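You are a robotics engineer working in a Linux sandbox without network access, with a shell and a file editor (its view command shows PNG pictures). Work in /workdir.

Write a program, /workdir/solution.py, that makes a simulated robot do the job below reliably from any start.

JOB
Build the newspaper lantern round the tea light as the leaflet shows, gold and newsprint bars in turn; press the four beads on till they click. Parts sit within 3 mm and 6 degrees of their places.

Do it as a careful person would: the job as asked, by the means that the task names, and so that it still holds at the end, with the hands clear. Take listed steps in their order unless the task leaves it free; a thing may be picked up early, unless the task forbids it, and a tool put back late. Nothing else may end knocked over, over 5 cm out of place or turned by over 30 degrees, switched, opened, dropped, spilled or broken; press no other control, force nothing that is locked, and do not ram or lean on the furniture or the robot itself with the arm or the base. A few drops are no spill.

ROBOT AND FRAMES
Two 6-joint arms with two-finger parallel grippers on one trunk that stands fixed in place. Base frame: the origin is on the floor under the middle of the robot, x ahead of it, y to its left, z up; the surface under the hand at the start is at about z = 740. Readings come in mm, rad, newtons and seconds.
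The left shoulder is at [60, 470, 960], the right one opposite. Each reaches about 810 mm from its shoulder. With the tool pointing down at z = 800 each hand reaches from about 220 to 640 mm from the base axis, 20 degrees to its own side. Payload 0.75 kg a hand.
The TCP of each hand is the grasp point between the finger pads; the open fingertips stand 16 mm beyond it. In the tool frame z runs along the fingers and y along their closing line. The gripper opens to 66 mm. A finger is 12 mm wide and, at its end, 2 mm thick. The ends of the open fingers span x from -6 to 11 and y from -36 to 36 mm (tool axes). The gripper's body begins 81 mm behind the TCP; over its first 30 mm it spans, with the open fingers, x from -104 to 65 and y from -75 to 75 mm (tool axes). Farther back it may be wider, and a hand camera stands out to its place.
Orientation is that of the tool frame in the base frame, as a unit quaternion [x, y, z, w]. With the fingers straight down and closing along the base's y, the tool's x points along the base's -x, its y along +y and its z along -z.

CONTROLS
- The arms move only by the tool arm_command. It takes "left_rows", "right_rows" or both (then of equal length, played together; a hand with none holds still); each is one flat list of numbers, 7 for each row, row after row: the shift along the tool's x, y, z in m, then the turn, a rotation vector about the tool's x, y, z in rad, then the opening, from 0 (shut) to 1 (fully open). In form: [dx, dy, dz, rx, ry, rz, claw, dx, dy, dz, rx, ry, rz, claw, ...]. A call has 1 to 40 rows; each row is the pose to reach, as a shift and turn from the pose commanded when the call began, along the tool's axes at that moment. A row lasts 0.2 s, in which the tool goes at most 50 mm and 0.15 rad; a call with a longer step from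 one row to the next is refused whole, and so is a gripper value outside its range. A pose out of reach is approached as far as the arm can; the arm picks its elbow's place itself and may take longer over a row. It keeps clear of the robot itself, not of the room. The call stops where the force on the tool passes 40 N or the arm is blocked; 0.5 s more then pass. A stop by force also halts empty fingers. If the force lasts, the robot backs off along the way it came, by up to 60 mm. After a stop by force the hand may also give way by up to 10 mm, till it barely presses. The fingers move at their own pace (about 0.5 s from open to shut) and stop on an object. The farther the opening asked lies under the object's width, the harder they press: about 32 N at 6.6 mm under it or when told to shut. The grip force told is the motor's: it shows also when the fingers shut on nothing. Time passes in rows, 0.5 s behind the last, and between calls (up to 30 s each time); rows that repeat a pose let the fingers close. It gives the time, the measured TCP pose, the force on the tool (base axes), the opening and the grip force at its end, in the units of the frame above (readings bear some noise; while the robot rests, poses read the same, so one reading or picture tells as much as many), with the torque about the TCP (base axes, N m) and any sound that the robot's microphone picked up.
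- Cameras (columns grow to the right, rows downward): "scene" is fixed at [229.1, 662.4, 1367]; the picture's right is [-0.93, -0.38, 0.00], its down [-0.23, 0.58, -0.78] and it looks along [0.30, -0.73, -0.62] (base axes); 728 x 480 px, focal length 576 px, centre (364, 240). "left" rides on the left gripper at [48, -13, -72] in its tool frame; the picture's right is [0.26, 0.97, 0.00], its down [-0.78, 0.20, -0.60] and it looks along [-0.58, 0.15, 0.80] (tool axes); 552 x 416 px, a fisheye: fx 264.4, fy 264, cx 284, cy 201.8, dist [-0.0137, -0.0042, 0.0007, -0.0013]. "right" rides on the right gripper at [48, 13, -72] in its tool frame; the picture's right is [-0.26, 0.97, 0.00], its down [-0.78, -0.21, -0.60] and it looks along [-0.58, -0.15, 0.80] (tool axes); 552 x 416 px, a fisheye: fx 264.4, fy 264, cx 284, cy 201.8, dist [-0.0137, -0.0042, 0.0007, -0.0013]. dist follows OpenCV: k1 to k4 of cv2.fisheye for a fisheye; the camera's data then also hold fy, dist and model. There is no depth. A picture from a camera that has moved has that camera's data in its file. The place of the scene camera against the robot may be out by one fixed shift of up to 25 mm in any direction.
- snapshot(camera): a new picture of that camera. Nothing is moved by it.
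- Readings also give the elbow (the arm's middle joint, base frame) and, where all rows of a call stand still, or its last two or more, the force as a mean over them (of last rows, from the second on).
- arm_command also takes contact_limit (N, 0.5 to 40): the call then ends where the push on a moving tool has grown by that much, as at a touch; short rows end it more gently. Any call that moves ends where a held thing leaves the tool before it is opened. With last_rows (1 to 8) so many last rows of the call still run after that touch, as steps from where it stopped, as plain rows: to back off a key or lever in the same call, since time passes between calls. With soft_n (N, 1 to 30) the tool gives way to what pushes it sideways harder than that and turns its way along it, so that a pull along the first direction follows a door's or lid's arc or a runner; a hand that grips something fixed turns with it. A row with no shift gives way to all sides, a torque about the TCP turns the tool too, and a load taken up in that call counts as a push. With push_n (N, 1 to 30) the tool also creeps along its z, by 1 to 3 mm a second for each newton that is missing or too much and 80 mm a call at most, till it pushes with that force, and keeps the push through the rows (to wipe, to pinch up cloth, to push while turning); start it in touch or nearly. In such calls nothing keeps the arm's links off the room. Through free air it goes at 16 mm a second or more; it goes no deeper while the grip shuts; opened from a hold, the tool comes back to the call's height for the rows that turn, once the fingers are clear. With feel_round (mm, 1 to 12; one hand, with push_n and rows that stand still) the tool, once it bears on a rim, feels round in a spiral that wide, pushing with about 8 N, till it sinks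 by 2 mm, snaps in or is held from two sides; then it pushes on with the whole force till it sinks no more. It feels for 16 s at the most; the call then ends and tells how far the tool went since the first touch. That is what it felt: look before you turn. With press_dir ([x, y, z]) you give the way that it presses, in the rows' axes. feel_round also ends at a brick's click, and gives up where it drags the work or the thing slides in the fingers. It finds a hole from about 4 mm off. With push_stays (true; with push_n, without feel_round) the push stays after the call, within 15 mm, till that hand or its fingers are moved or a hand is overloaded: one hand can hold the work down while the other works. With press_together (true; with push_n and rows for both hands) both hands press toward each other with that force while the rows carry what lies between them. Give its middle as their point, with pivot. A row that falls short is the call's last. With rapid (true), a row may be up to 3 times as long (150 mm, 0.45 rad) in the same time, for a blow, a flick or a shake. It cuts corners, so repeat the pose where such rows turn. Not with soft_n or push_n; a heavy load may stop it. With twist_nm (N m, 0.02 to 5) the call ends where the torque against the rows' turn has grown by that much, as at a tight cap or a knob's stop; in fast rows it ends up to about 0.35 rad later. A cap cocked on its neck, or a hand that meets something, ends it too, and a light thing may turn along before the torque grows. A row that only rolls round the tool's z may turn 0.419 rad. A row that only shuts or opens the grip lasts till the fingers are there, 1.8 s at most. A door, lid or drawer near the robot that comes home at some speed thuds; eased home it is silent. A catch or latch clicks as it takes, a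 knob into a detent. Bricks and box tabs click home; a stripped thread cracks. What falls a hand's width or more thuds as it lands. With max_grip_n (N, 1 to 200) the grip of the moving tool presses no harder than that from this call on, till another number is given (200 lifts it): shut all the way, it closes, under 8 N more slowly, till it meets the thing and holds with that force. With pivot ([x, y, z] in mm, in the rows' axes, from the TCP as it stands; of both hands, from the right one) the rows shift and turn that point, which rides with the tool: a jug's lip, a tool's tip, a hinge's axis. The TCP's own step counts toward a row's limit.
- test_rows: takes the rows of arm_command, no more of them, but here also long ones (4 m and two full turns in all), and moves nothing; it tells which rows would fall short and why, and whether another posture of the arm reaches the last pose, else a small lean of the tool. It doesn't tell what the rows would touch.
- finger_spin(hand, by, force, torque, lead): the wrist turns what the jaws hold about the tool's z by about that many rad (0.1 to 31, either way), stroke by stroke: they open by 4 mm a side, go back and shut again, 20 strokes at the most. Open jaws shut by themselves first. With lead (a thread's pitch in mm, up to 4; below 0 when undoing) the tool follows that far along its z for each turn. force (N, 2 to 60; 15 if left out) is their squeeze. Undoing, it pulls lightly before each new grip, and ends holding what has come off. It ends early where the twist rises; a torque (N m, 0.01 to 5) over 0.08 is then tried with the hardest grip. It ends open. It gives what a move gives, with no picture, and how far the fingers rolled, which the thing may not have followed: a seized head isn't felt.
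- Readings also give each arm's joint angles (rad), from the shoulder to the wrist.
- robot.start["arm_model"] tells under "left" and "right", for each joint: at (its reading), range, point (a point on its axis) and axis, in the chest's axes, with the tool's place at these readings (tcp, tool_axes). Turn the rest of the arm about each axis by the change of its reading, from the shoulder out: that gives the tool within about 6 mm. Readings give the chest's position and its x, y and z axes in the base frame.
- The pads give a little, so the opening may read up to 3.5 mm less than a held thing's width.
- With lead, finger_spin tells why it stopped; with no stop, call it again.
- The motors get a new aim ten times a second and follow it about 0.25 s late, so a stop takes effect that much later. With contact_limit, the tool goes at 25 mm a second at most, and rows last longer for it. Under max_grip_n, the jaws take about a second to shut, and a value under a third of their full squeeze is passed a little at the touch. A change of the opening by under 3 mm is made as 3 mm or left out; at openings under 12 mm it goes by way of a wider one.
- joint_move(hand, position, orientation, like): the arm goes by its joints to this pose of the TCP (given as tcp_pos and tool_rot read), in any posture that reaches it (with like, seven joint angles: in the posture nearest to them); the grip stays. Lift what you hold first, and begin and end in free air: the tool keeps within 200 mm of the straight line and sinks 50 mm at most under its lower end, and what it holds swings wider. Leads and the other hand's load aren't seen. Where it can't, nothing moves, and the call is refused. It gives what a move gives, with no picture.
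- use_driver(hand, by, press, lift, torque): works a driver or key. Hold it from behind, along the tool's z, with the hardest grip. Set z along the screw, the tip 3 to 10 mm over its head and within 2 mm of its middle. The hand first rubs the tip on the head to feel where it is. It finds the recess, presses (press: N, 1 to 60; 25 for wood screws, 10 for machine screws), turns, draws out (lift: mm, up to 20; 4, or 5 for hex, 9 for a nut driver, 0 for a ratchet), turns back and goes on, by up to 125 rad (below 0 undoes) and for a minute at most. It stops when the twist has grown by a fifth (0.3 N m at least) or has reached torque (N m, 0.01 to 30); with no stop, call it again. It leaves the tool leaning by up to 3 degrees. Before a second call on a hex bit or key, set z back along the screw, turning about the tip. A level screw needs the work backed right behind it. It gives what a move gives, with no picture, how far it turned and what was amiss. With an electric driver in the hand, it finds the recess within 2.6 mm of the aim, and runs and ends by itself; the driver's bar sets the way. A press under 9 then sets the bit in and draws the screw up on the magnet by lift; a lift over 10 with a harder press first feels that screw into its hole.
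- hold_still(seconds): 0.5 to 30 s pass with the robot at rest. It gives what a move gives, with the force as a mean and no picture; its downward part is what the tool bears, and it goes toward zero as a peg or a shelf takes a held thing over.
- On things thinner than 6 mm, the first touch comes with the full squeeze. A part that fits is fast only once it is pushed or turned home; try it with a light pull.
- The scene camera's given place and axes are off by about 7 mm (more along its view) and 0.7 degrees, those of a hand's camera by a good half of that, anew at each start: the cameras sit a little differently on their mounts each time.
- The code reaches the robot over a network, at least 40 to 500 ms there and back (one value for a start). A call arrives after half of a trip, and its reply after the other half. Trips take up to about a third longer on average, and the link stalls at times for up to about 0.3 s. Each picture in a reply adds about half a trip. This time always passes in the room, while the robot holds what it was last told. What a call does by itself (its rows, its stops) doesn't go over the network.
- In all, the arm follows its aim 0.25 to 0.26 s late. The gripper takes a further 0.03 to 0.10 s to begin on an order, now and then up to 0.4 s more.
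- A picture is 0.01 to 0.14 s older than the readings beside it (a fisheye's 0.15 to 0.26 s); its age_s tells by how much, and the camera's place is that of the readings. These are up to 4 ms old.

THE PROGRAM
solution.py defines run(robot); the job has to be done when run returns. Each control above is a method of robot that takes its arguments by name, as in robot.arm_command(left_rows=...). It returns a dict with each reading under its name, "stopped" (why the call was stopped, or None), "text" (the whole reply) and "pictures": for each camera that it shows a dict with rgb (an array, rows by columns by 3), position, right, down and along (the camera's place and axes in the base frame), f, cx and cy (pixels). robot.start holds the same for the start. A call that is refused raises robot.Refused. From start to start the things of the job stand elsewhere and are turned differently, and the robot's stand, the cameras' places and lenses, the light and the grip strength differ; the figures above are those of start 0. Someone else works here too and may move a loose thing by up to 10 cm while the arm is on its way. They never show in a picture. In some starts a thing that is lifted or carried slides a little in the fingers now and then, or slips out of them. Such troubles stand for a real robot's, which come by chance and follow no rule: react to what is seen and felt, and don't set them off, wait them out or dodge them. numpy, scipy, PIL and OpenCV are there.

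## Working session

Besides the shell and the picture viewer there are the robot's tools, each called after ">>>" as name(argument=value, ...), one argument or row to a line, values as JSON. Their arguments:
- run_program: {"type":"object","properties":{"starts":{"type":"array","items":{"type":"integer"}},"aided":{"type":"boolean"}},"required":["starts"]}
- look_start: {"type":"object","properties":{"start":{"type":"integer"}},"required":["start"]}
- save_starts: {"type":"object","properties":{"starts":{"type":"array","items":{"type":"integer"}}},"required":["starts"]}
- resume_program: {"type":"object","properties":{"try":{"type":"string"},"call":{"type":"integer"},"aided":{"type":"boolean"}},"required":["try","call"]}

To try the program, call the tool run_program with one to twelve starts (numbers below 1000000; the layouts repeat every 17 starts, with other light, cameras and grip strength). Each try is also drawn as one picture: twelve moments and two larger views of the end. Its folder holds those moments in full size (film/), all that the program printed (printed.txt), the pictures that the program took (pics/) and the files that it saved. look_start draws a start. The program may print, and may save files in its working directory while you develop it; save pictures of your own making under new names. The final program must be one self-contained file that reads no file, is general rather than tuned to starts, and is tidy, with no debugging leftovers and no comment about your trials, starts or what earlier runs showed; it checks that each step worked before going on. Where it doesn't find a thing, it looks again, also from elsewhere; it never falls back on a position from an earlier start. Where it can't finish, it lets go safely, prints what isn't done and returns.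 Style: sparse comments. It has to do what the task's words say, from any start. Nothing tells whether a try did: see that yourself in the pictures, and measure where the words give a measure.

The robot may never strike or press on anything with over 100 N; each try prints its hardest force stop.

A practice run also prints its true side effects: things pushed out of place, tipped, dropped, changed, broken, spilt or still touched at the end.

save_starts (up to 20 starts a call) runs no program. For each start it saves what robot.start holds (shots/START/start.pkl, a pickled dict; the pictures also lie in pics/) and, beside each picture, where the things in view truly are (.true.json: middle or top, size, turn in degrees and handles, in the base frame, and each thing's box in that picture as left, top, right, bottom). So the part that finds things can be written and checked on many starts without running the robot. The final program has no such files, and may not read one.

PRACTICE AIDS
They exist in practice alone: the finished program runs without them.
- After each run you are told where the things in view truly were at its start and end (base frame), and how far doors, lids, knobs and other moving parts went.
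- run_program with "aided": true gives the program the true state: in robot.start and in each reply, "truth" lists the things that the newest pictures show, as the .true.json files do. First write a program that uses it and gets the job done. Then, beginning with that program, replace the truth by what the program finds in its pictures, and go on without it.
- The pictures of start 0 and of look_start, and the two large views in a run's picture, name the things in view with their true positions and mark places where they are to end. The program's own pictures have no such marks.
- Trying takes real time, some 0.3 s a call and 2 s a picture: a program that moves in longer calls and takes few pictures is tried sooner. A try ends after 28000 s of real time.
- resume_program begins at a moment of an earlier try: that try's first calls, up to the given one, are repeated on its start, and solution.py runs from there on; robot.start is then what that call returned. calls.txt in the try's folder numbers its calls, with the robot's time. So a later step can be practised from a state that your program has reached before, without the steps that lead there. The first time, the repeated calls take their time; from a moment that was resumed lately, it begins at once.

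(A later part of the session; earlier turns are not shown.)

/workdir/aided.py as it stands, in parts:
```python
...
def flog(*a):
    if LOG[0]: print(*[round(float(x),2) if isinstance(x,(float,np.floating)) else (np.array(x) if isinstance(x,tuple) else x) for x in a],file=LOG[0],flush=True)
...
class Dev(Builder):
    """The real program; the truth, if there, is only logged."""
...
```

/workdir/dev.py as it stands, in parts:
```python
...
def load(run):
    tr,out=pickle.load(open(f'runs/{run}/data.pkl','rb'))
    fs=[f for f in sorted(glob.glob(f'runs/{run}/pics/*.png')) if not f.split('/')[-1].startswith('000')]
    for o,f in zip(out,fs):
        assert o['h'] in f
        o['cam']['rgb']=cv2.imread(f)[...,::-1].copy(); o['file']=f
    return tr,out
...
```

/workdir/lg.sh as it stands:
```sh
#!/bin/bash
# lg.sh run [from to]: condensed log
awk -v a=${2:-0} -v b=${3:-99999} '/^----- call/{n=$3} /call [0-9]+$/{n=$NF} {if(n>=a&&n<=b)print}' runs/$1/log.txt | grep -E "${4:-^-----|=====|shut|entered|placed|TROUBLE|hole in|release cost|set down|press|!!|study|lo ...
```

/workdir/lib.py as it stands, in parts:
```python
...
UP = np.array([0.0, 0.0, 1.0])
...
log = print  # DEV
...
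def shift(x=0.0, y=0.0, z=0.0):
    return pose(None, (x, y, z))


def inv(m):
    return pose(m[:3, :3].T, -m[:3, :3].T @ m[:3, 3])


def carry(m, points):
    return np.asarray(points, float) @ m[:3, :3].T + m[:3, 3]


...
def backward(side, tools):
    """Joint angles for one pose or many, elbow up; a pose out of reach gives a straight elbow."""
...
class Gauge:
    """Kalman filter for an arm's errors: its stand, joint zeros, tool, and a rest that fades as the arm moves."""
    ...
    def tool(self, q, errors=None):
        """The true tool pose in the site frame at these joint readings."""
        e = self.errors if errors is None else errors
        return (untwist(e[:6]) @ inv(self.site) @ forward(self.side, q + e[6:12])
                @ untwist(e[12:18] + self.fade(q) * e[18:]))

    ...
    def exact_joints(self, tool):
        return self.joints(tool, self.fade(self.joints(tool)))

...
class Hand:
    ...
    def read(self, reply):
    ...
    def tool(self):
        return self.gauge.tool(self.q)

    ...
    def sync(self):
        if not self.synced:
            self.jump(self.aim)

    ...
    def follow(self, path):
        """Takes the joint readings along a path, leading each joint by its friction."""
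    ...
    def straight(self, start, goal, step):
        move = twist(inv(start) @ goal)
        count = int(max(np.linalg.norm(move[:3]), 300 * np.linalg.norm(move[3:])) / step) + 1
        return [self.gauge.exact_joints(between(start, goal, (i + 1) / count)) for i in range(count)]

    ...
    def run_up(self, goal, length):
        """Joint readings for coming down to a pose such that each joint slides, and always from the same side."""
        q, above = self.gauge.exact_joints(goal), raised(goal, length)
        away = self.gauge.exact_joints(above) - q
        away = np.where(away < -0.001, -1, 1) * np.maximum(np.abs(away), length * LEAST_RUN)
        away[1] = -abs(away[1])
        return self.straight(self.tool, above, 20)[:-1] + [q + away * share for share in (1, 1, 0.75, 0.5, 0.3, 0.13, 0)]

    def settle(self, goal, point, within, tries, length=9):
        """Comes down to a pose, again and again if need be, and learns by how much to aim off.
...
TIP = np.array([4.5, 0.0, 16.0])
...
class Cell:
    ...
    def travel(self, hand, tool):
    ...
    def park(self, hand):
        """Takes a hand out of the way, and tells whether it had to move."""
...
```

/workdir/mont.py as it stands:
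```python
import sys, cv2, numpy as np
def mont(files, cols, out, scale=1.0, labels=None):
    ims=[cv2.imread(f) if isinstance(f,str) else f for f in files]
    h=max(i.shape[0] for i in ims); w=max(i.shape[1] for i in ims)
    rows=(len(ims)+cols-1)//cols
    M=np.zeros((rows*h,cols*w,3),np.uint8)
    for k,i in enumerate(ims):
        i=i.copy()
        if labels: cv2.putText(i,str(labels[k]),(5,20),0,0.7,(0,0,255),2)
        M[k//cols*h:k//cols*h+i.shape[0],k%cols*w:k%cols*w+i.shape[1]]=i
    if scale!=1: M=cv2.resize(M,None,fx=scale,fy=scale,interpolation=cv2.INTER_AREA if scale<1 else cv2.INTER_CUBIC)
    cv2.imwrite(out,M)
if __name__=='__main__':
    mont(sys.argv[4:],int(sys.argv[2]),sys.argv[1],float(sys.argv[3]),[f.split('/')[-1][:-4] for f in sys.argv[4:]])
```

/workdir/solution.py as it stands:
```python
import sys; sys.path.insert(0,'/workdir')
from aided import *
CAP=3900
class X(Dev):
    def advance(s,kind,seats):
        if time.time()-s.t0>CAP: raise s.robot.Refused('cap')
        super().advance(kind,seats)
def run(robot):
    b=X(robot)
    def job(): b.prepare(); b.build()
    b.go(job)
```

```bash
cd /workdir && ./lg.sh 032_start75 515 583 'TRUE|=====|hole in|release cost|settle|offset|entered|vantage|held' | cut -c1-130; ./lg.sh 032_start71 515 545 'TRUE|=====|hole in|release cost|settle|offset|entered|vantage|held' | cut -c1-130
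```

```text
 [ 125.51 -318.22 -2.98] TRUE [ 125. -317. -3.] yaw 81 tilt 79 call 516
 [ 128.73 -318.87 42.04] TRUE [ 128. -318. 41.] yaw 80 tilt 79 call 519
 vantage left 1.99 [ 0.68 0.53 2.07 2.07 1.07 -1.93]
 [-107.64 -2.52 131.07] TRUE [-108. -1. 130.] yaw -143 tilt 78 call 522
 hole in tool [-0.61 0.03 0.79] expected [-0.57 -0. 0.83]
 release cost 0.9 True
 vantage left 2.17 [0.35 0.9 0.98 1.13 1.35 2.71]
 [ 40.56 42.37 110.36] TRUE [ 41. 42. 110.] yaw -31 tilt 3 call 527
 settle [-1.79 0.53 -1.94]
 settle [-1.31 -2.54 -1.69]
 settle [0.77 0.51 0.2 ]
 [ 42.68 40.22 100.88] TRUE [ 43. 40. 100.] yaw -31 tilt 4 call 532
 offset [ 1.8 11.88] moved [ 0.01 0.19 -0.34]
 settle [1.3 1.65 1.14]
 settle [-1.32 -0.54 0.55]
 settle [ 0.01 0.36 -0.99]
 [42. 40.26 99.56] TRUE [43. 40. 98.] yaw -31 tilt 3 call 537
 offset [ 1.66 10.56] moved [ 0.08 -0.06 0.05]
 settle [-0.66 1.13 -0.41]
 settle [-0.84 -1.52 -0.3 ]
 settle [-0.05 -0.87 1.02]
 [ 41.87 38.9 101.44] TRUE [ 42. 38. 100.] yaw -31 tilt 4 call 542
 offset [ 3.03 12.44] moved [-0.11 0.01 -0.11]
 [44.13 39.79 98.84] TRUE [45. 39. 98.] yaw -30 tilt 4 call 545
 entered 3.05 9.85 9.0
 [ 43.72 39.39 115.27] TRUE [ 44. 39. 115.] yaw -30 tilt 4 call 547
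 vantage left 2.27 [ 0.68 0.53 2.07 2.07 1.07 -1.93]
 [-107.29 -3.24 127.53] TRUE [-108. -3. 127.] yaw -153 tilt 84 call 551
 hole in tool [-0.7 0.08 0.71] expected [-0.61 0.03 0.79]
 release cost 1.3 True
 vantage left 4.45 [0.44 0.79 0.95 0.86 1.28 2.88]
 [ 39.76 39.95 110.3 ] TRUE [ 40. 40. 109.] yaw -37 tilt 6 call 556
 settle [-2.1 0.52 -1.11]
 settle [ 0.62 1.48 -0.02]
 settle [ 0.59 0.38 -0.94]
 [ 42.47 40.35 100.24] TRUE [43. 40. 98.] yaw -37 tilt 6 call 561
 offset [ 1.69 11.25] moved [ 0.06 0.23 -0.46]
 settle [-0.59 -0.68 -0.96]
 settle [-0.47 0.96 3.04]
 settle [-0.83 -1.45 -0.63]
 [ 41.06 38.72 100.24] TRUE [42. 38. 98.] yaw -37 tilt 6 call 566
 offset [ 3.28 11.24] moved [ 0.1 0.07 -0.26]
 settle [ 0.1 -0.53 -0.85]
 [ 42.21 39.65 100.22] TRUE [43. 39. 98.] yaw -37 tilt 6 call 569
 offset [ 2.33 11.22] moved [ 0.1 0.12 -0.23]
 [ 45.36 39.86 100.03] TRUE [46. 39. 98.] yaw -35 tilt 8 call 572
 entered 3.91 11.02 9.0
 [ 44.47 40.21 117.65] TRUE [ 45. 40. 116.] yaw -35 tilt 9 call 574
 vantage left 2.29 [ 0.68 0.53 2.07 2.07 1.07 -1.93]
 [-105.4 -1.63 127.42] TRUE [-106. -1. 127.] yaw -177 tilt 96 call 578
 hole in tool [-0.81 0.08 0.59] expected [-0.7 0.08 0.71]
 release cost 2.3 True
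 settle [-0.56 0.56 0.01]
 lose TRUE [ -93. -100. 8.] yaw 125 tilt 0
 vantage right 0.39 [0.64 0.41 1.59 0.22 1.23 0.54]
 vantage right 0.38 [ 0.51 0.3 1.77 -0.02 1.31 0.53]
 [-88.97 18.55 7.7 ] TRUE [-89. 18. 8.] yaw -63 tilt 0 call 517
 [-87.77 16.1 51.48] TRUE [-89. 16. 53.] yaw -65 tilt 13 call 520
 vantage left 1.81 [ 0.68 0.55 1.97 2.14 1.03 -2.57]
 [-105.42 -3.54 129.38] TRUE [-106. -5. 129.] yaw 19 tilt 76 call 523
 hole in tool [0.05 0.28 0.96] expected [ 0.15 -0. 0.99]
 release cost 0.8 True
 vantage left 2.56 [0.55 0.83 1.15 1.31 1.01 0.77]
 [ 40.58 -42.97 110.98] TRUE [ 40. -43. 111.] yaw 31 tilt 7 call 527
 settle [-1.08 0.76 -0.69]
 settle [-0.31 -0.12 -0.1 ]
 [ 41.6 -43.46 100.47] TRUE [ 41. -44. 101.] yaw 30 tilt 7 call 531
 offset [ 1.45 11.49] moved [ 0.08 -0.06 0.12]
 settle [ 0.38 -0.8 -0.32]
 settle [ 0.06 -0.37 -0.2 ]
 [ 42.2 -43.55 100.48] TRUE [ 41. -44. 101.] yaw 31 tilt 7 call 535
 offset [ 1.61 11.49] moved [ 0.04 -0.02 0.09]
 settle [ 0.19 -0.54 1.33]
 [ 42.26 -43.72 101.76] TRUE [ 41. -44. 102.] yaw 31 tilt 7 call 538
 offset [ 1.82 12.78] moved [-0.02 0.04 -0.01]
 [ 44.89 -42. 97.99] TRUE [ 44. -42. 99.] yaw 30 tilt 6 call 541
 entered 2.95 9.02 9.0
 [ 45.81 -41.43 112.27] TRUE [ 45. -42. 113.] yaw 30 tilt 6 call 543
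 vantage left 1.87 [ 0.6 0.71 1.78 1.9 1.25 -0.87]
```

```bash
cd /workdir && ./lg.sh 032_start75 527 546 'settle|look|offset|TRUE|foot' | cut -c1-110; sed -n 528,546p runs/032_start75/calls.txt | tr '\n' ';'; ls runs/032_start75 | grep -v '^st'
```

```text
 [ 40.56 42.37 110.36] TRUE [ 41. 42. 110.] yaw -31 tilt 3 call 527
 foot [ 0.14 -0.09 0. 0. 0. -0.04] part [ 40.56 42.37 110.36 0. -0.03 -179.05]
 settle [-1.79 0.53 -1.94]
 settle [-1.31 -2.54 -1.69]
 settle [0.77 0.51 0.2 ]
 look left [ 0.19 0.02 -0.04 0. -0.04 0.01] 0.98 129
 look right [-0.15 -0.07 -0.29 -0.06 0.02 -0.01] 0.98 181
 [ 42.68 40.22 100.88] TRUE [ 43. 40. 100.] yaw -31 tilt 4 call 532
 foot [ 0.11 -0.02 0. 0. 0. -0.05] part [ 42.68 40.22 100.88 0.11 0.16 -178.83]
 offset [ 1.8 11.88] moved [ 0.01 0.19 -0.34]
 settle [1.3 1.65 1.14]
 settle [-1.32 -0.54 0.55]
 settle [ 0.01 0.36 -0.99]
 look left [ 0.13 0.06 -0.04 -0. -0.02 0. ] 0.99 132
 look right [-0.07 -0.08 -0.08 -0.03 0.03 -0. ] 0.98 184
 [42. 40.26 99.56] TRUE [43. 40. 98.] yaw -31 tilt 3 call 537
 foot [ 0.08 -0.03 0. 0. 0. -0.07] part [ 42. 40.26 99.56 0.13 0.05 179.02]
 offset [ 1.66 10.56] moved [ 0.08 -0.06 0.05]
 settle [-0.66 1.13 -0.41]
 settle [-0.84 -1.52 -0.3 ]
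 settle [-0.05 -0.87 1.02]
 look left [-0.1 0.15 -0.02 -0.03 -0.02 -0.03] 0.98 133
 look right [ 0.12 -0.14 -0.18 -0. -0. -0. ] 0.98 180
 [ 41.87 38.9 101.44] TRUE [ 42. 38. 100.] yaw -31 tilt 4 call 542
 foot [ 0.05 -0.05 -0. -0. 0. -0.04] part [ 41.87 38.9 101.44 0.04 -0.21 178.97]
 offset [ 3.03 12.44] moved [-0.11 0.01 -0.11]
 look left [-0.02 0.05 0. -0. -0. -0. ] 0.98 132
 look right [ 0.09 -0.01 0.08 -0.02 0.01 -0.01] 0.99 169
 [44.13 39.79 98.84] TRUE [45. 39. 98.] yaw -30 tilt 4 call 545
 foot [-0.02 -0.01 -0. -0. 0. -0.02] part [ 44.13 39.79 98.84 1.04 0.59 -178.94]
 look right [-0.2 0.16 -0.06 -0.05 -0.01 -0.03] 0.99 169
528 1205.4 s arm_command;529 1207.7 s arm_command;530 1210.0 s arm_command;531 1210.7 s snapshot;532 1211.5 s snapshot;533 1214.0 s arm_command;534 1216.4 s arm_command;535 1218.7 s arm_command;536 1219.3 s snapshot;537 1220.1 s snapshot;538 1222.7 s arm_command;539 1225.1 s arm_command;540 1227.4 s arm_command;541 1228.0 s snapshot;542 1228.9 s snapshot;543 1232.3 s arm_command;544 1232.9 s snapshot;545 1233.8 s snapshot;546 1235.4 s arm_command;calls.txt
film
film.png
log.pkl
log.txt
pics
printed.txt
solution.py
```

```bash
cd /workdir && cat > t54.py <<'E'
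from vw import *
import sys,re
for run in sys.argv[1:]:
    book=pickle.load(open(f'runs/{run}/log.pkl','rb')); print(run); last=None
    for a,b in zip(book,book[1:]):
        held=[p for p in b['parts'] if p[2]=='right']
        if a['h']=='left' and b['h']=='right' and b['n']==a['n']+1 and held and 97<held[0][1][2,3]<104:
            S=b['S']; p=inv(b['tools'][1])@held[0][1]
            d=carry(b['tools'][1],p[:3,3])-carry(a['tools'][1],p[:3,3])
            qa,qb=(backward(-1,S@x['tools'][1]) for x in (a,b))
            if last is None or b['n']-last>12: print(b['n'],held[0][0][:4],held[0][1][:3,3].round(0),'d',d,'dq',((qb-qa)*1000).round(1),'q',qb.round(1)); last=b['n']
E
python t54.py 032_start75 032_start71 031_start53
```

```text
032_start75
73 gold [-43.  -1. 103.] d [-0.8  -0.99 -0.13] dq [-0.1 -4.   8.   0.1 -2.4  0.2] q [ 0.9  0.8  1.   0.   1.3 -0.7]
99 gold [ 42.  -1. 102.] d [ 1.11 -1.21 -0.94] dq [-2.9  3.1 -3.   0.4  2.1 -3.9] q [0.7 0.9 0.9 0.2 1.2 2.2]
132 news [ -0. -41. 103.] d [ 0.24 -0.28 -0.25] dq [-1.4  0.5  0.   1.9 -0.2 -0.7] q [0.7 0.8 1.  0.  1.3 0.7]
193 gold [ 41.  -1. 100.] d [-1.27 -0.71 -0.13] dq [ 0.3 -5.4 10.7  0.5 -3.  -1.2] q [ 0.7  0.9  0.8  0.2  1.3 -0.9]
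257 news [ -1. -44. 101.] d [-0.49 -2.17 -1.29] dq [-1.6 -3.  10.  -2.  -4.7  2.2] q [ 0.8  0.6  1.4 -0.3  1.  -2.2]
356 bead [-42. -42.  99.] d [-0.28  0.07 -0.6 ] dq [ 0.1  0.3  1.5  1.  -1.6  0. ] q [ 0.9  0.7  1.2 -0.1  1.3  0.5]
416 bead [ 43. -42.  99.] d [ 0.55  0.39 -0.4 ] dq [-0.1  4.  -6.1  0.2  2.8  1.2] q [0.7 0.8 1.  0.  1.2 0.9]
477 bead [-42.  41. 100.] d [ 0.78 -0.38 -0.29] dq [-1.   1.1 -1.  -1.5 -0.1  0.1] q [ 0.9  0.8  1.1 -0.1  1.1  1.6]
532 bead [ 43.  40. 101.] d [-0.22 -2.04 -0.66] dq [-1.3 -4.1 10.  -2.4 -2.   2.7] q [ 1.   0.9  1.  -0.7  1.  -1.8]
545 bead [44. 40. 99.] d [ 0.17 -1.91 -0.42] dq [-1.7 -5.9 13.8 -5.5 -7.6  4.7] q [ 1.   0.9  1.1 -0.7  1.  -1.7]
561 bead [ 43.  40. 100.] d [ 0.   -1.75 -0.28] dq [-1.9 -5.1 10.3 -0.8 -4.   2.6] q [ 1.   0.9  1.  -0.9  1.  -1.5]
614 bead [ 42.  41. 100.] d [-0.61  0.24 -0.17] dq [ 0.9 -0.3  0.9  0.   0.2  1.4] q [ 0.7  0.8  1.1  0.3  0.9 -0.1]
032_start71
96 gold [-42.  -2. 102.] d [-0.69 -1.86 -1.22] dq [-1.3 -3.6 10.8  0.  -3.7 -1.3] q [ 0.9  0.8  1.   0.   1.3 -0.7]
134 gold [ 44.   0. 102.] d [ 1.4  -0.56 -0.48] dq [ -2.5   6.8 -11.5   0.4   7.8  -1.3] q [0.7 0.8 0.9 0.2 1.2 2.2]
172 news [ -0. -42. 101.] d [-0.52  0.03 -0.81] dq [-0.1  0.3  2.3  2.1 -1.4 -1.2] q [0.7 0.8 1.  0.  1.3 0.7]
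240 gold [-43.  -2. 101.] d [-0.37 -1.46 -0.42] dq [-1.4 -2.9  6.9  0.4 -1.2 -1.5] q [ 0.9  0.8  1.  -0.   1.4 -0.7]
276 gold [42. -2. 99.] d [-0.35 -1.33 -1.38] dq [-2.4 -1.   6.6  3.3 -1.4 -3.3] q [ 0.7  0.9  0.8  0.2  1.3 -0.9]
314 news [ -1. -41. 102.] d [-0.29 -0.27 -0.69] dq [-0.3  0.2  2.   0.7 -0.8  0.3] q [0.7 0.8 1.  0.  1.4 0.7]
420 bead [-41. -45. 100.] d [-0.76 -1.17 -0.6 ] dq [-0.4 -3.2  7.9 -0.3 -3.4 -0.3] q [ 0.8  0.7  1.2 -0.   1.2 -0.1]
482 bead [-42.  41.  99.] d [ 0.07 -2.17 -0.6 ] dq [-2.3 -5.4 12.2 -0.2 -4.9 -3.2] q [ 1.   0.8  1.  -0.1  1.3 -1.1]
531 bead [ 42. -44. 101.] d [ 0.25 -1.38 -0.29] dq [-2.6 -2.5  5.5  1.6 -3.5 -2.7] q [ 0.7  0.7  1.2 -0.1  1.  -0.9]
586 bead [ 44. -42.  99.] d [ 1.09 -0.12 -0.62] dq [-1.7  5.9 -9.1  0.9  5.  -0.7] q [0.7 0.8 0.9 0.1 1.3 1.4]
679 bead [ 41.  42. 101.] d [-0.33 -1.14 -1.04] dq [-1.3 -3.1  8.9  1.3 -4.6 -0.8] q [ 0.9  0.9  0.9 -0.2  1.  -0.3]
031_start53
139 gold [ 42.   3. 101.] d [ 0.24  1.17 -0.39] dq [  2.3   5.8 -12.1  -7.2   3.5   8.5] q [ 0.6  1.   0.8  0.8  1.  -1.3]
164 gold [ 42.   2. 102.] d [ 0.25  1.26 -0.07] dq [  2.8   4.5 -10.5  -7.4   2.    6.6] q [ 0.6  1.   0.8  0.7  1.  -1.3]
191 news [ -1. -40. 100.] d [-1.22  0.96 -0.93] dq [ 4.7 -1.9  7.7 -7.2 -6.   7.1] q [ 0.8  1.   0.7 -0.2  1.3 -2.3]
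274 gold [42.  1. 99.] d [0.82 1.11 0.53] dq [  1.8   3.6 -10.   -6.    0.2   5.7] q [ 0.5  1.   0.8  0.9  1.  -1.4]
305 news [ -1. -40. 101.] d [-0.85  1.03 -0.97] dq [ 4.   1.6  1.5 -7.  -2.2  6.9] q [ 0.9  0.8  1.  -0.3  1.1 -2.2]
420 bead [-42. -41. 101.] d [ 0.48 -0.01 -0.4 ] dq [-0.   2.6 -3.5 -1.7  1.8 -0.8] q [ 0.8  0.8  1.  -0.1  1.2  0.1]
471 bead [ 42. -41. 100.] d [ 0.56  0.74 -0.24] dq [ 1.2  4.9 -9.  -4.2  4.5  2.8] q [ 0.7  0.8  1.   0.2  0.9 -0.8]
626 bead [ 42.  43. 100.] d [-0.45  1.41 -0.24] dq [ 3.4  5.3 -6.8 -6.7  5.7  4.6] q [ 1.   1.   1.  -1.2  0.6 -1.4]
639 bead [43. 45. 99.] d [-0.36  1.46 -0.2 ] dq [ 3.1  5.2 -6.8 -6.4  4.7  4.7] q [ 1.   1.   1.  -1.2  0.6 -1.4]
```

```bash
cd /workdir && cat > x_creep.py <<'E'
import sys; sys.path.insert(0,'/workdir')
from aided import *
def run(robot):
    b=Dev(robot); h=b.hands[1]; S=b.S; h.gauge=Gauge(-1,S); b.hands[0].gauge=Gauge(1,S); b.park(b.hands[0]); h.sync()
    pt=TIP-3*UP
    for q in ([1.0,.9,1.,-.7,1.,-1.8],[.7,.7,1.2,-.1,1.,-.9],[.7,.8,.9,.1,1.3,1.4]):
        T=h.gauge.tool(np.array(q)); T[2,3]+=125-carry(T,pt)[2]; flog('POSE',carry(T,pt),h.gauge.exact_joints(T))
        b.travel(h,shift(z=25)@T); h.settle(T,pt,(.3,.3,.5),3,16); q0=h.gauge.exact_joints(T)
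        flog('away',(h.run_up(T,16)[-6]-q0)*1000,'trim',h.trim*1000)
        def show(t,G=T): flog('  ',t,carry(h.tool,pt)-carry(G,pt),((h.q-h.gauge.exact_joints(G))*1000).round(1),'aim-q',((h.aim-h.q)*1000).round(1))
        for rep in range(2):
            h.follow(h.run_up(T,16)); show('end')
            for s in (.5,.5,1,3): h.read(b.robot.hold_still(seconds=s)); show('+%s'%s)
        for d in (2.5,5,8.5,8.5):
            G=shift(z=-d)@T; h.follow(h.run_up(T,16)+h.straight(T,G,2.5)); show('plunge %s'%d,G)
            h.read(b.robot.hold_still(seconds=1.5)); show('   +1.5',G)
E
cp x_creep.py solution.py
```

```text
(no output)
```

>>> run_program(
  starts=[75],
  aided=true,
)

```text
start 75: the program ran to its end; ended at 164 s after 68 calls; force stops 0; side effects: none; picture: runs/033_start75/film.png
truly, at the start (base frame, mm): battery tea light middle [560.0, -136.0, 770.0], turned 85.0 degrees; gold bar middle [338.0, 5.0, 759.0], turned 63.0 degrees; gold bar middle [363.0, -265.0, 759.0], turned 0.0 degrees; newsprint bar middle [363.0, 95.0, 759.0], turned 0.0 degrees; newsprint bar middle [363.0, -215.0, 759.0], turned 0.0 degrees; gold bar middle [402.0, 170.0, 759.0], turned -74.0 degrees; gold bar middle [353.0, -169.0, 759.0], turned 175.0 degrees; newsprint bar middle [316.0, 228.0, 756.0], turned 69.0 degrees; newsprint bar middle [333.0, -355.0, 754.0], turned -150.0 degrees; bangle crown middle [524.0, 137.0, 756.0], turned -29.0 degrees; top bead middle [583.0, -377.0, 749.0], turned 81.0 degrees; top bead middle [506.0, -158.0, 760.0], turned 107.0 degrees; top bead middle [309.0, -114.0, 760.0], turned 92.0 degrees; top bead middle [444.0, -301.0, 760.0], turned -9.0 degrees; lantern foot middle [458.0, -60.0, 797.0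], turned -90.0 degrees; blue work board middle [438.0, -60.0, 751.0], turned -90.0 degrees
truly, at the end (base frame, mm): battery tea light middle [560.0, -136.0, 770.0], turned 85.0 degrees; gold bar middle [338.0, 5.0, 759.0], turned 63.0 degrees; gold bar middle [363.0, -265.0, 759.0], turned 0.0 degrees; newsprint bar middle [363.0, 95.0, 759.0], turned 0.0 degrees; newsprint bar middle [363.0, -215.0, 759.0], turned 0.0 degrees; gold bar middle [402.0, 170.0, 759.0], turned -74.0 degrees; gold bar middle [353.0, -169.0, 759.0], turned 175.0 degrees; newsprint bar middle [316.0, 228.0, 756.0], turned 69.0 degrees; newsprint bar middle [333.0, -355.0, 754.0], turned -150.0 degrees; bangle crown middle [524.0, 137.0, 756.0], turned -29.0 degrees; top bead middle [583.0, -377.0, 749.0], turned 81.0 degrees; top bead middle [506.0, -158.0, 760.0], turned 107.0 degrees; top bead middle [309.0, -114.0, 760.0], turned 92.0 degrees; top bead middle [444.0, -301.0, 760.0], turned -9.0 degrees; lantern foot middle [458.0, -60.0, 797.0], turned -90.0 degrees; blue work board middle [438.0, -60.0, 751.0], turned -90.0 degrees
```

```bash
cd /workdir && cat $(ls -d runs/033*)/log.txt | sed 's/  */ /g' | cut -c1-140
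```

```text
POSE [ 37.76 49.7 125. ] [ 1. 0.85 0.96 -0.67 1.07 -1.86]
 settle [-0.29 0.02 -2. ]
 settle [-1.67 0.04 -1.84]
 settle [-1.5 -0.68 -0.97]
away [ 7.2 -20.8 -25.36 14.4 32.4 -28.05] trim [ -2.37 0.72 -11.12 3.04 5.35 -8.63]
 end [1.92 1.45 1.4 ] [ -2.3 7.3 -19.6 7.1 6.4 -6.9] aim-q [ -1.6 -12.6 7.5 -6.1 -4.1 0.2]
 +0.5 [1.83 1.26 0.85] [ -2.4 8.1 -19.5 7.2 7. -7.9] aim-q [ -1.6 -13.4 7.4 -6.2 -4.7 1.3]
 +0.5 [ 1.87 1.13 -0.84] [ -2.8 10. -18. 7.5 4.6 -8.2] aim-q [ -1.1 -15.3 5.9 -6.5 -2.3 1.6]
 +1 [ 1.97 0.94 -1.23] [ -3.1 10.5 -17.7 7.5 4.4 -8.1] aim-q [ -0.8 -15.8 5.6 -6.4 -2.1 1.5]
 +3 [ 2.16 0.69 -2.03] [ -3.5 12.2 -18.4 7.2 4.8 -7.3] aim-q [ -0.4 -17.5 6.2 -6.2 -2.4 0.7]
 end [-0.04 1.73 1.55] [ 0.6 3.8 -14.1 7.3 7.3 -9.4] aim-q [-4.5 -9.1 2. -6.3 -5. 2.8]
 +0.5 [-0.05 1.55 1.04] [ 0.3 4.2 -13.5 7.8 7. -10.3] aim-q [-4.2 -9.5 1.4 -6.7 -4.7 3.7]
 +0.5 [0. 1.26 0.45] [ 0. 4.8 -12.6 7.5 6.8 -9.4] aim-q [ -4. -10.1 0.5 -6.4 -4.4 2.7]
 +1 [-0.2 1.13 -0.14] [ 0.3 5.5 -12.2 7.2 7.2 -9.2] aim-q [ -4.2 -10.8 0.1 -6.2 -4.9 2.6]
 +3 [ 0.06 0.65 -1.27] [ -0.6 6.6 -10.9 7.3 6. -9.9] aim-q [ -3.3 -11.9 -1.2 -6.3 -3.7 3.3]
 plunge 2.5 [1.6 0.01 1.5 ] [-2.8 0.8 -6.7 3.2 1.2 -3.3] aim-q [-1.2 -6.1 -5.4 -2.2 1.1 -3.3]
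 +1.5 [ 1.58 -0.29 -0.52] [-3.2 3.5 -5.9 3.7 0.1 -2.7] aim-q [-0.7 -8.8 -6.2 -2.7 2.3 -4. ]
 plunge 5 [ 0.79 -0.47 1.49] [-2.5 -1.9 -2.6 5.3 1.7 -4. ] aim-q [-1.4 -3.3 -9.5 -4.3 0.7 -2.6]
 +1.5 [ 0.69 -0.84 0.65] [-2.9 -1.6 -1. 5.7 1.1 -4.6] aim-q [ -1.1 -3.7 -11.1 -4.7 1.3 -2. ]
 plunge 8.5 [ 1.14 -1.17 0.74] [ -5.3 -4.2 2.5 10. -3.7 -11.4] aim-q [ 1.3 -1. -14.6 -9. 6.1 4.7]
 +1.5 [ 0.92 -1.42 0.21] [ -5.3 -4.2 3.8 10.5 -3.7 -11.8] aim-q [ 1.4 -1.1 -15.9 -9.4 6.1 5.1]
 plunge 8.5 [ 0.71 -0.3 2.09] [-1.4 -1.2 -5.2 3.1 5. -3.3] aim-q [-2.5 -4.1 -6.9 -2. -2.6 -3.4]
 +1.5 [ 0.6 -0.61 0.18] [-1.6 1.8 -5.2 3.4 5. -2.9] aim-q [-2.3 -7.1 -7. -2.3 -2.6 -3.7]
POSE [ 52.81 -58.43 125. ] [ 0.7 0.67 1.16 -0.1 1.07 -0.91]
 settle [-0.24 0.67 -0.81]
 settle [-0.15 0.06 -0.01]
away [ 7.2 -26.84 -17.6 14.4 32.35 14.4 ] trim [-1.12 -1.31 0.11 0.27 1.05 -1.26]
 end [-0.12 -0.53 1.02] [-1.3 -2.2 0.3 2.3 2.5 -2.3] aim-q [-1.4 -5.1 -1.2 -4. -4.4 -1. ]
 +0.5 [-0.25 -0.76 0.5 ] [-1.4 -2.3 2.1 2.1 1.2 -2.3] aim-q [-1.3 -5. -3. -3.9 -3.1 -1. ]
 +0.5 [-0.38 -0.89 0.19] [-1.4 -1.9 2.2 2. 1.7 -2.3] aim-q [-1.3 -5.4 -3.1 -3.8 -3.6 -1. ]
 +1 [-0.09 -1.28 -0.51] [-2.2 -0.7 2.5 1.8 1. -2.6] aim-q [-0.5 -6.6 -3.4 -3.5 -2.9 -0.7]
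 +3 [-0.41 -1.49 -1.39] [-2. 0.3 3.3 1.6 1.2 -3.1] aim-q [-0.7 -7.6 -4.2 -3.3 -3.2 -0.2]
 end [-1.6 -0.92 -1.71] [ 0.4 -0.3 5.3 0.6 1.7 1.2] aim-q [-3.1 -7. -6.2 -2.3 -3.7 -4.5]
 +0.5 [-1.66 -1.27 -3.61] [0.1 3.1 5.1 0.3 1.8 1.2] aim-q [ -2.8 -10.4 -6. -2. -3.7 -4.4]
 +0.5 [-1.42 -1.23 -3.54] [-0.1 3.9 3.5 0.2 2.6 1.1] aim-q [ -2.6 -11.2 -4.4 -2. -4.6 -4.3]
 +1 [-1.18 -1.27 -3.51] [-0.4 4.5 2.3 0.1 3.3 0.9] aim-q [ -2.3 -11.8 -3.2 -1.9 -5.2 -4.2]
 +3 [-0.91 -1.19 -3.7 ] [-0.6 5.5 1.2 0.1 3. 0.8] aim-q [ -2.1 -12.8 -2.1 -1.8 -5. -4.1]
 plunge 2.5 [-0.59 -0.52 -1.5 ] [ 0.5 0.3 4.4 -1.7 -2.3 3.4] aim-q [-3.2 -7.6 -5.3 0.3 0.4 -7.4]
 +1.5 [-0.5 -0.72 -1.97] [ 0.1 1. 4.7 -1.8 -2.7 3.3] aim-q [-2.8 -8.3 -5.6 0.4 0.8 -7.3]
 plunge 5 [-0.88 -1.08 0.49] [-1.3 -5.3 7.6 2.4 -1.8 -0.7] aim-q [-1.4 -2. -8.5 -3.5 -0.2 1.4]
 +1.5 [-1.16 -1.58 -0.02] [-1.3 -5.5 9.5 1.3 -1.8 -0.4] aim-q [ -1.4 -1.8 -10.4 -2.3 -0.2 1.1]
 plunge 8.5 [-0.52 0.85 0.32] [ 0.2 1.7 -4.8 5. 5.2 -1.9] aim-q [-2.9 -9. 3.9 -6.8 -7.1 2.6]
 +1.5 [-0.47 0.27 -0.33] [-0.4 2.2 -3.7 4.2 5. -1.3] aim-q [-2.3 -9.5 2.9 -5.9 -6.9 2. ]
 plunge 8.5 [ 0.61 -0.44 0.4 ] [-2.6 1.3 -4.2 4.4 4.1 -4.7] aim-q [-0.1 -8.6 3.3 -6.1 -6. 5.4]
 +1.5 [ 0.22 -0.63 -0.23] [-2.3 1.8 -3.3 4.1 4.7 -5.2] aim-q [-0.4 -9.1 2.4 -5.9 -6.6 5.9]
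POSE [ 32.36 -14.96 125. ] [0.7 0.8 0.9 0.1 1.3 1.4]
 settle [-1.84 -1.16 -2.58]
 settle [1.18 0.54 0.15]
 settle [-0.06 0.52 0.36]
away [ 7.2 -21.6 -17.6 14.4 34.46 14.4 ] trim [-0.5 1.87 -9.4 -0.1 6.23 0.28]
 end [0.64 1.27 0.93] [ -0.1 8.8 -19.5 2.5 13.4 4.1] aim-q [ -2. -12.9 9.1 -4.6 -10.2 -5.8]
 +0.5 [0.65 1.09 0.52] [ -0.3 8.4 -17.5 2.5 11.7 3.9] aim-q [ -1.8 -12.5 7.1 -4.6 -8.5 -5.6]
 +0.5 [0.88 0.93 0.02] [ -0.5 9.5 -17.9 1.9 11.4 3.8] aim-q [ -1.5 -13.6 7.5 -4. -8.2 -5.5]
 +1 [ 0.76 0.57 -0.97] [ -1. 10.7 -17.1 2.1 11.6 3.5] aim-q [ -1.1 -14.9 6.7 -4.2 -8.3 -5.2]
 +3 [ 1.01 0.33 -1.45] [ -1.5 11.1 -16.2 2. 10.3 3.2] aim-q [ -0.6 -15.3 5.8 -4.1 -7. -4.9]
 end [-0.42 -1.05 -0.7 ] [-0.4 3.4 -4.8 -1.6 9.1 -0.8] aim-q [-1.6 -7.5 -5.6 -0.5 -5.9 -0.9]
 +0.5 [-0.11 -0.83 -0.88] [-0.6 3.7 -4.7 -1.2 7. -0.9] aim-q [-1.5 -7.9 -5.7 -0.9 -3.8 -0.8]
 +0.5 [-0.06 -0.88 -1.09] [-0.6 4.3 -5. -1.7 7.1 -0.9] aim-q [-1.5 -8.4 -5.4 -0.4 -3.9 -0.8]
 +1 [-0.1 -1.04 -1.6 ] [-0.5 4.4 -3.7 -2.2 6.1 -0.9] aim-q [-1.5 -8.5 -6.7 0.1 -2.9 -0.9]
 +3 [ 0.17 -1.05 -1.99] [-0.8 5.5 -4.3 -2.3 5.6 -1. ] aim-q [-1.2 -9.6 -6.1 0.2 -2.3 -0.7]
 plunge 2.5 [0.64 1.58 0.82] [ 1.1 6.5 -14.8 0.6 7.8 6. ] aim-q [ -3.1 -10.7 4.4 -2.9 -4.5 -7. ]
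 +1.5 [ 0.61 1.29 -0.16] [ 0.6 7.1 -12.6 1.1 6. 6.9] aim-q [ -2.6 -11.2 2.2 -3.4 -2.8 -7.9]
 plunge 5 [0.29 0.23 1.82] [-0.9 -0.8 -4.3 2.4 3.9 3.4] aim-q [-1.2 -3.3 -6.1 -4.9 -0.7 -5.1]
 +1.5 [0.23 0.1 0.54] [-1.1 1.1 -3.8 2.6 3.2 2.9] aim-q [-1. -5.3 -6.6 -5.1 0.1 -4.6]
 plunge 8.5 [ 0.67 -0.38 0.83] [ -2.3 5.1 -12.5 2.8 11.9 -2.2] aim-q [ 0.2 -9.2 2.1 -5.6 -8.7 0.5]
 +1.5 [ 0.79 -0.77 -0.55] [ -3.4 6.6 -10.8 4. 10.1 -1.7] aim-q [ 1.3 -10.8 0.4 -6.8 -6.9 -0. ]
 plunge 8.5 [0.9 1.02 0.87] [-1.1 3.4 -8.6 4.2 2.9 1.6] aim-q [-0.9 -7.5 -1.8 -7. 0.3 -3.3]
 +1.5 [ 0.88 0.5 -0.05] [-1.6 4.2 -7.4 3.6 2.7 1.4] aim-q [-0.5 -8.4 -3. -6.4 0.6 -3.1]
```

```bash
cd /workdir && cat > t55.py <<'E'
import glob,re,numpy as np
G={'pick':[],'thread':[],'press':[]}
for r in glob.glob('runs/032*')+glob.glob('runs/031_start5*')+glob.glob('runs/031_start64'):
    cur=[];trim=0;att=0;mode='pick'
    def flush():
        global cur,trim
        if cur and np.abs(cur).max()<7: G[mode].append(np.array(cur))
        cur=[];trim=0
    for l in open(r+'/log.txt'):
        if l.startswith('    settle'):
            m=np.array([float(x) for x in re.findall(r'-?\d+\.?\d*',l)]); cur.append(m-trim); trim=trim-np.clip(m,-4,4)*(0.8 if att==0 else 0.5); att+=1
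        elif 'held up' in l: cur=[np.full(3,99.)]
        else:
            att=0
            if l.startswith('====='): flush(); mode='pick'
            elif l.startswith('  release cost'): flush(); mode='thread'
            elif l.startswith('  placed'): flush(); mode='press'
            elif l.startswith('  set down') or l.startswith('  entered'): flush()
for k,g in G.items():
    f=np.array([x[0] for x in g]); d=np.vstack([np.diff(x[1:],axis=0) for x in g if len(x)>2]); d2=np.array([x[1]-x[0] for x in g if len(x)>1]); d3=np.array([x[3]-x[1] for x in g if len(x)>3])
    print(k,len(g),'first mean',f.mean(0).round(2),'sd',f.std(0).round(2),'noise',(d.std(0)/1.414).round(2),'lag2',(d3.std(0)/1.414).round(2),'2nd-1st',d2.mean(0).round(2),(d2.std(0)/1.414).round(2))
E
python t55.py
```

```text
pick 111 first mean [0.47 0.27 0.73] sd [1.13 0.99 1.03] noise [0.93 0.78 0.7 ] lag2 [1.04 0.6  0.53] 2nd-1st [-0.12 -0.15  0.05] [0.79 0.71 0.59]
thread 119 first mean [-0.35  0.31 -0.04] sd [0.86 0.98 1.43] noise [0.78 0.78 1.2 ] lag2 [0.81 0.85 1.31] 2nd-1st [-0.01  0.04  0.1 ] [0.77 0.76 0.91]
press 23 first mean [-0.24 -0.21 -0.33] sd [0.8  0.53 1.27] noise [0.75 0.76 1.23] lag2 [0.45 0.72 0.84] 2nd-1st [0.36 0.34 0.53] [0.63 0.64 1.  ]
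```

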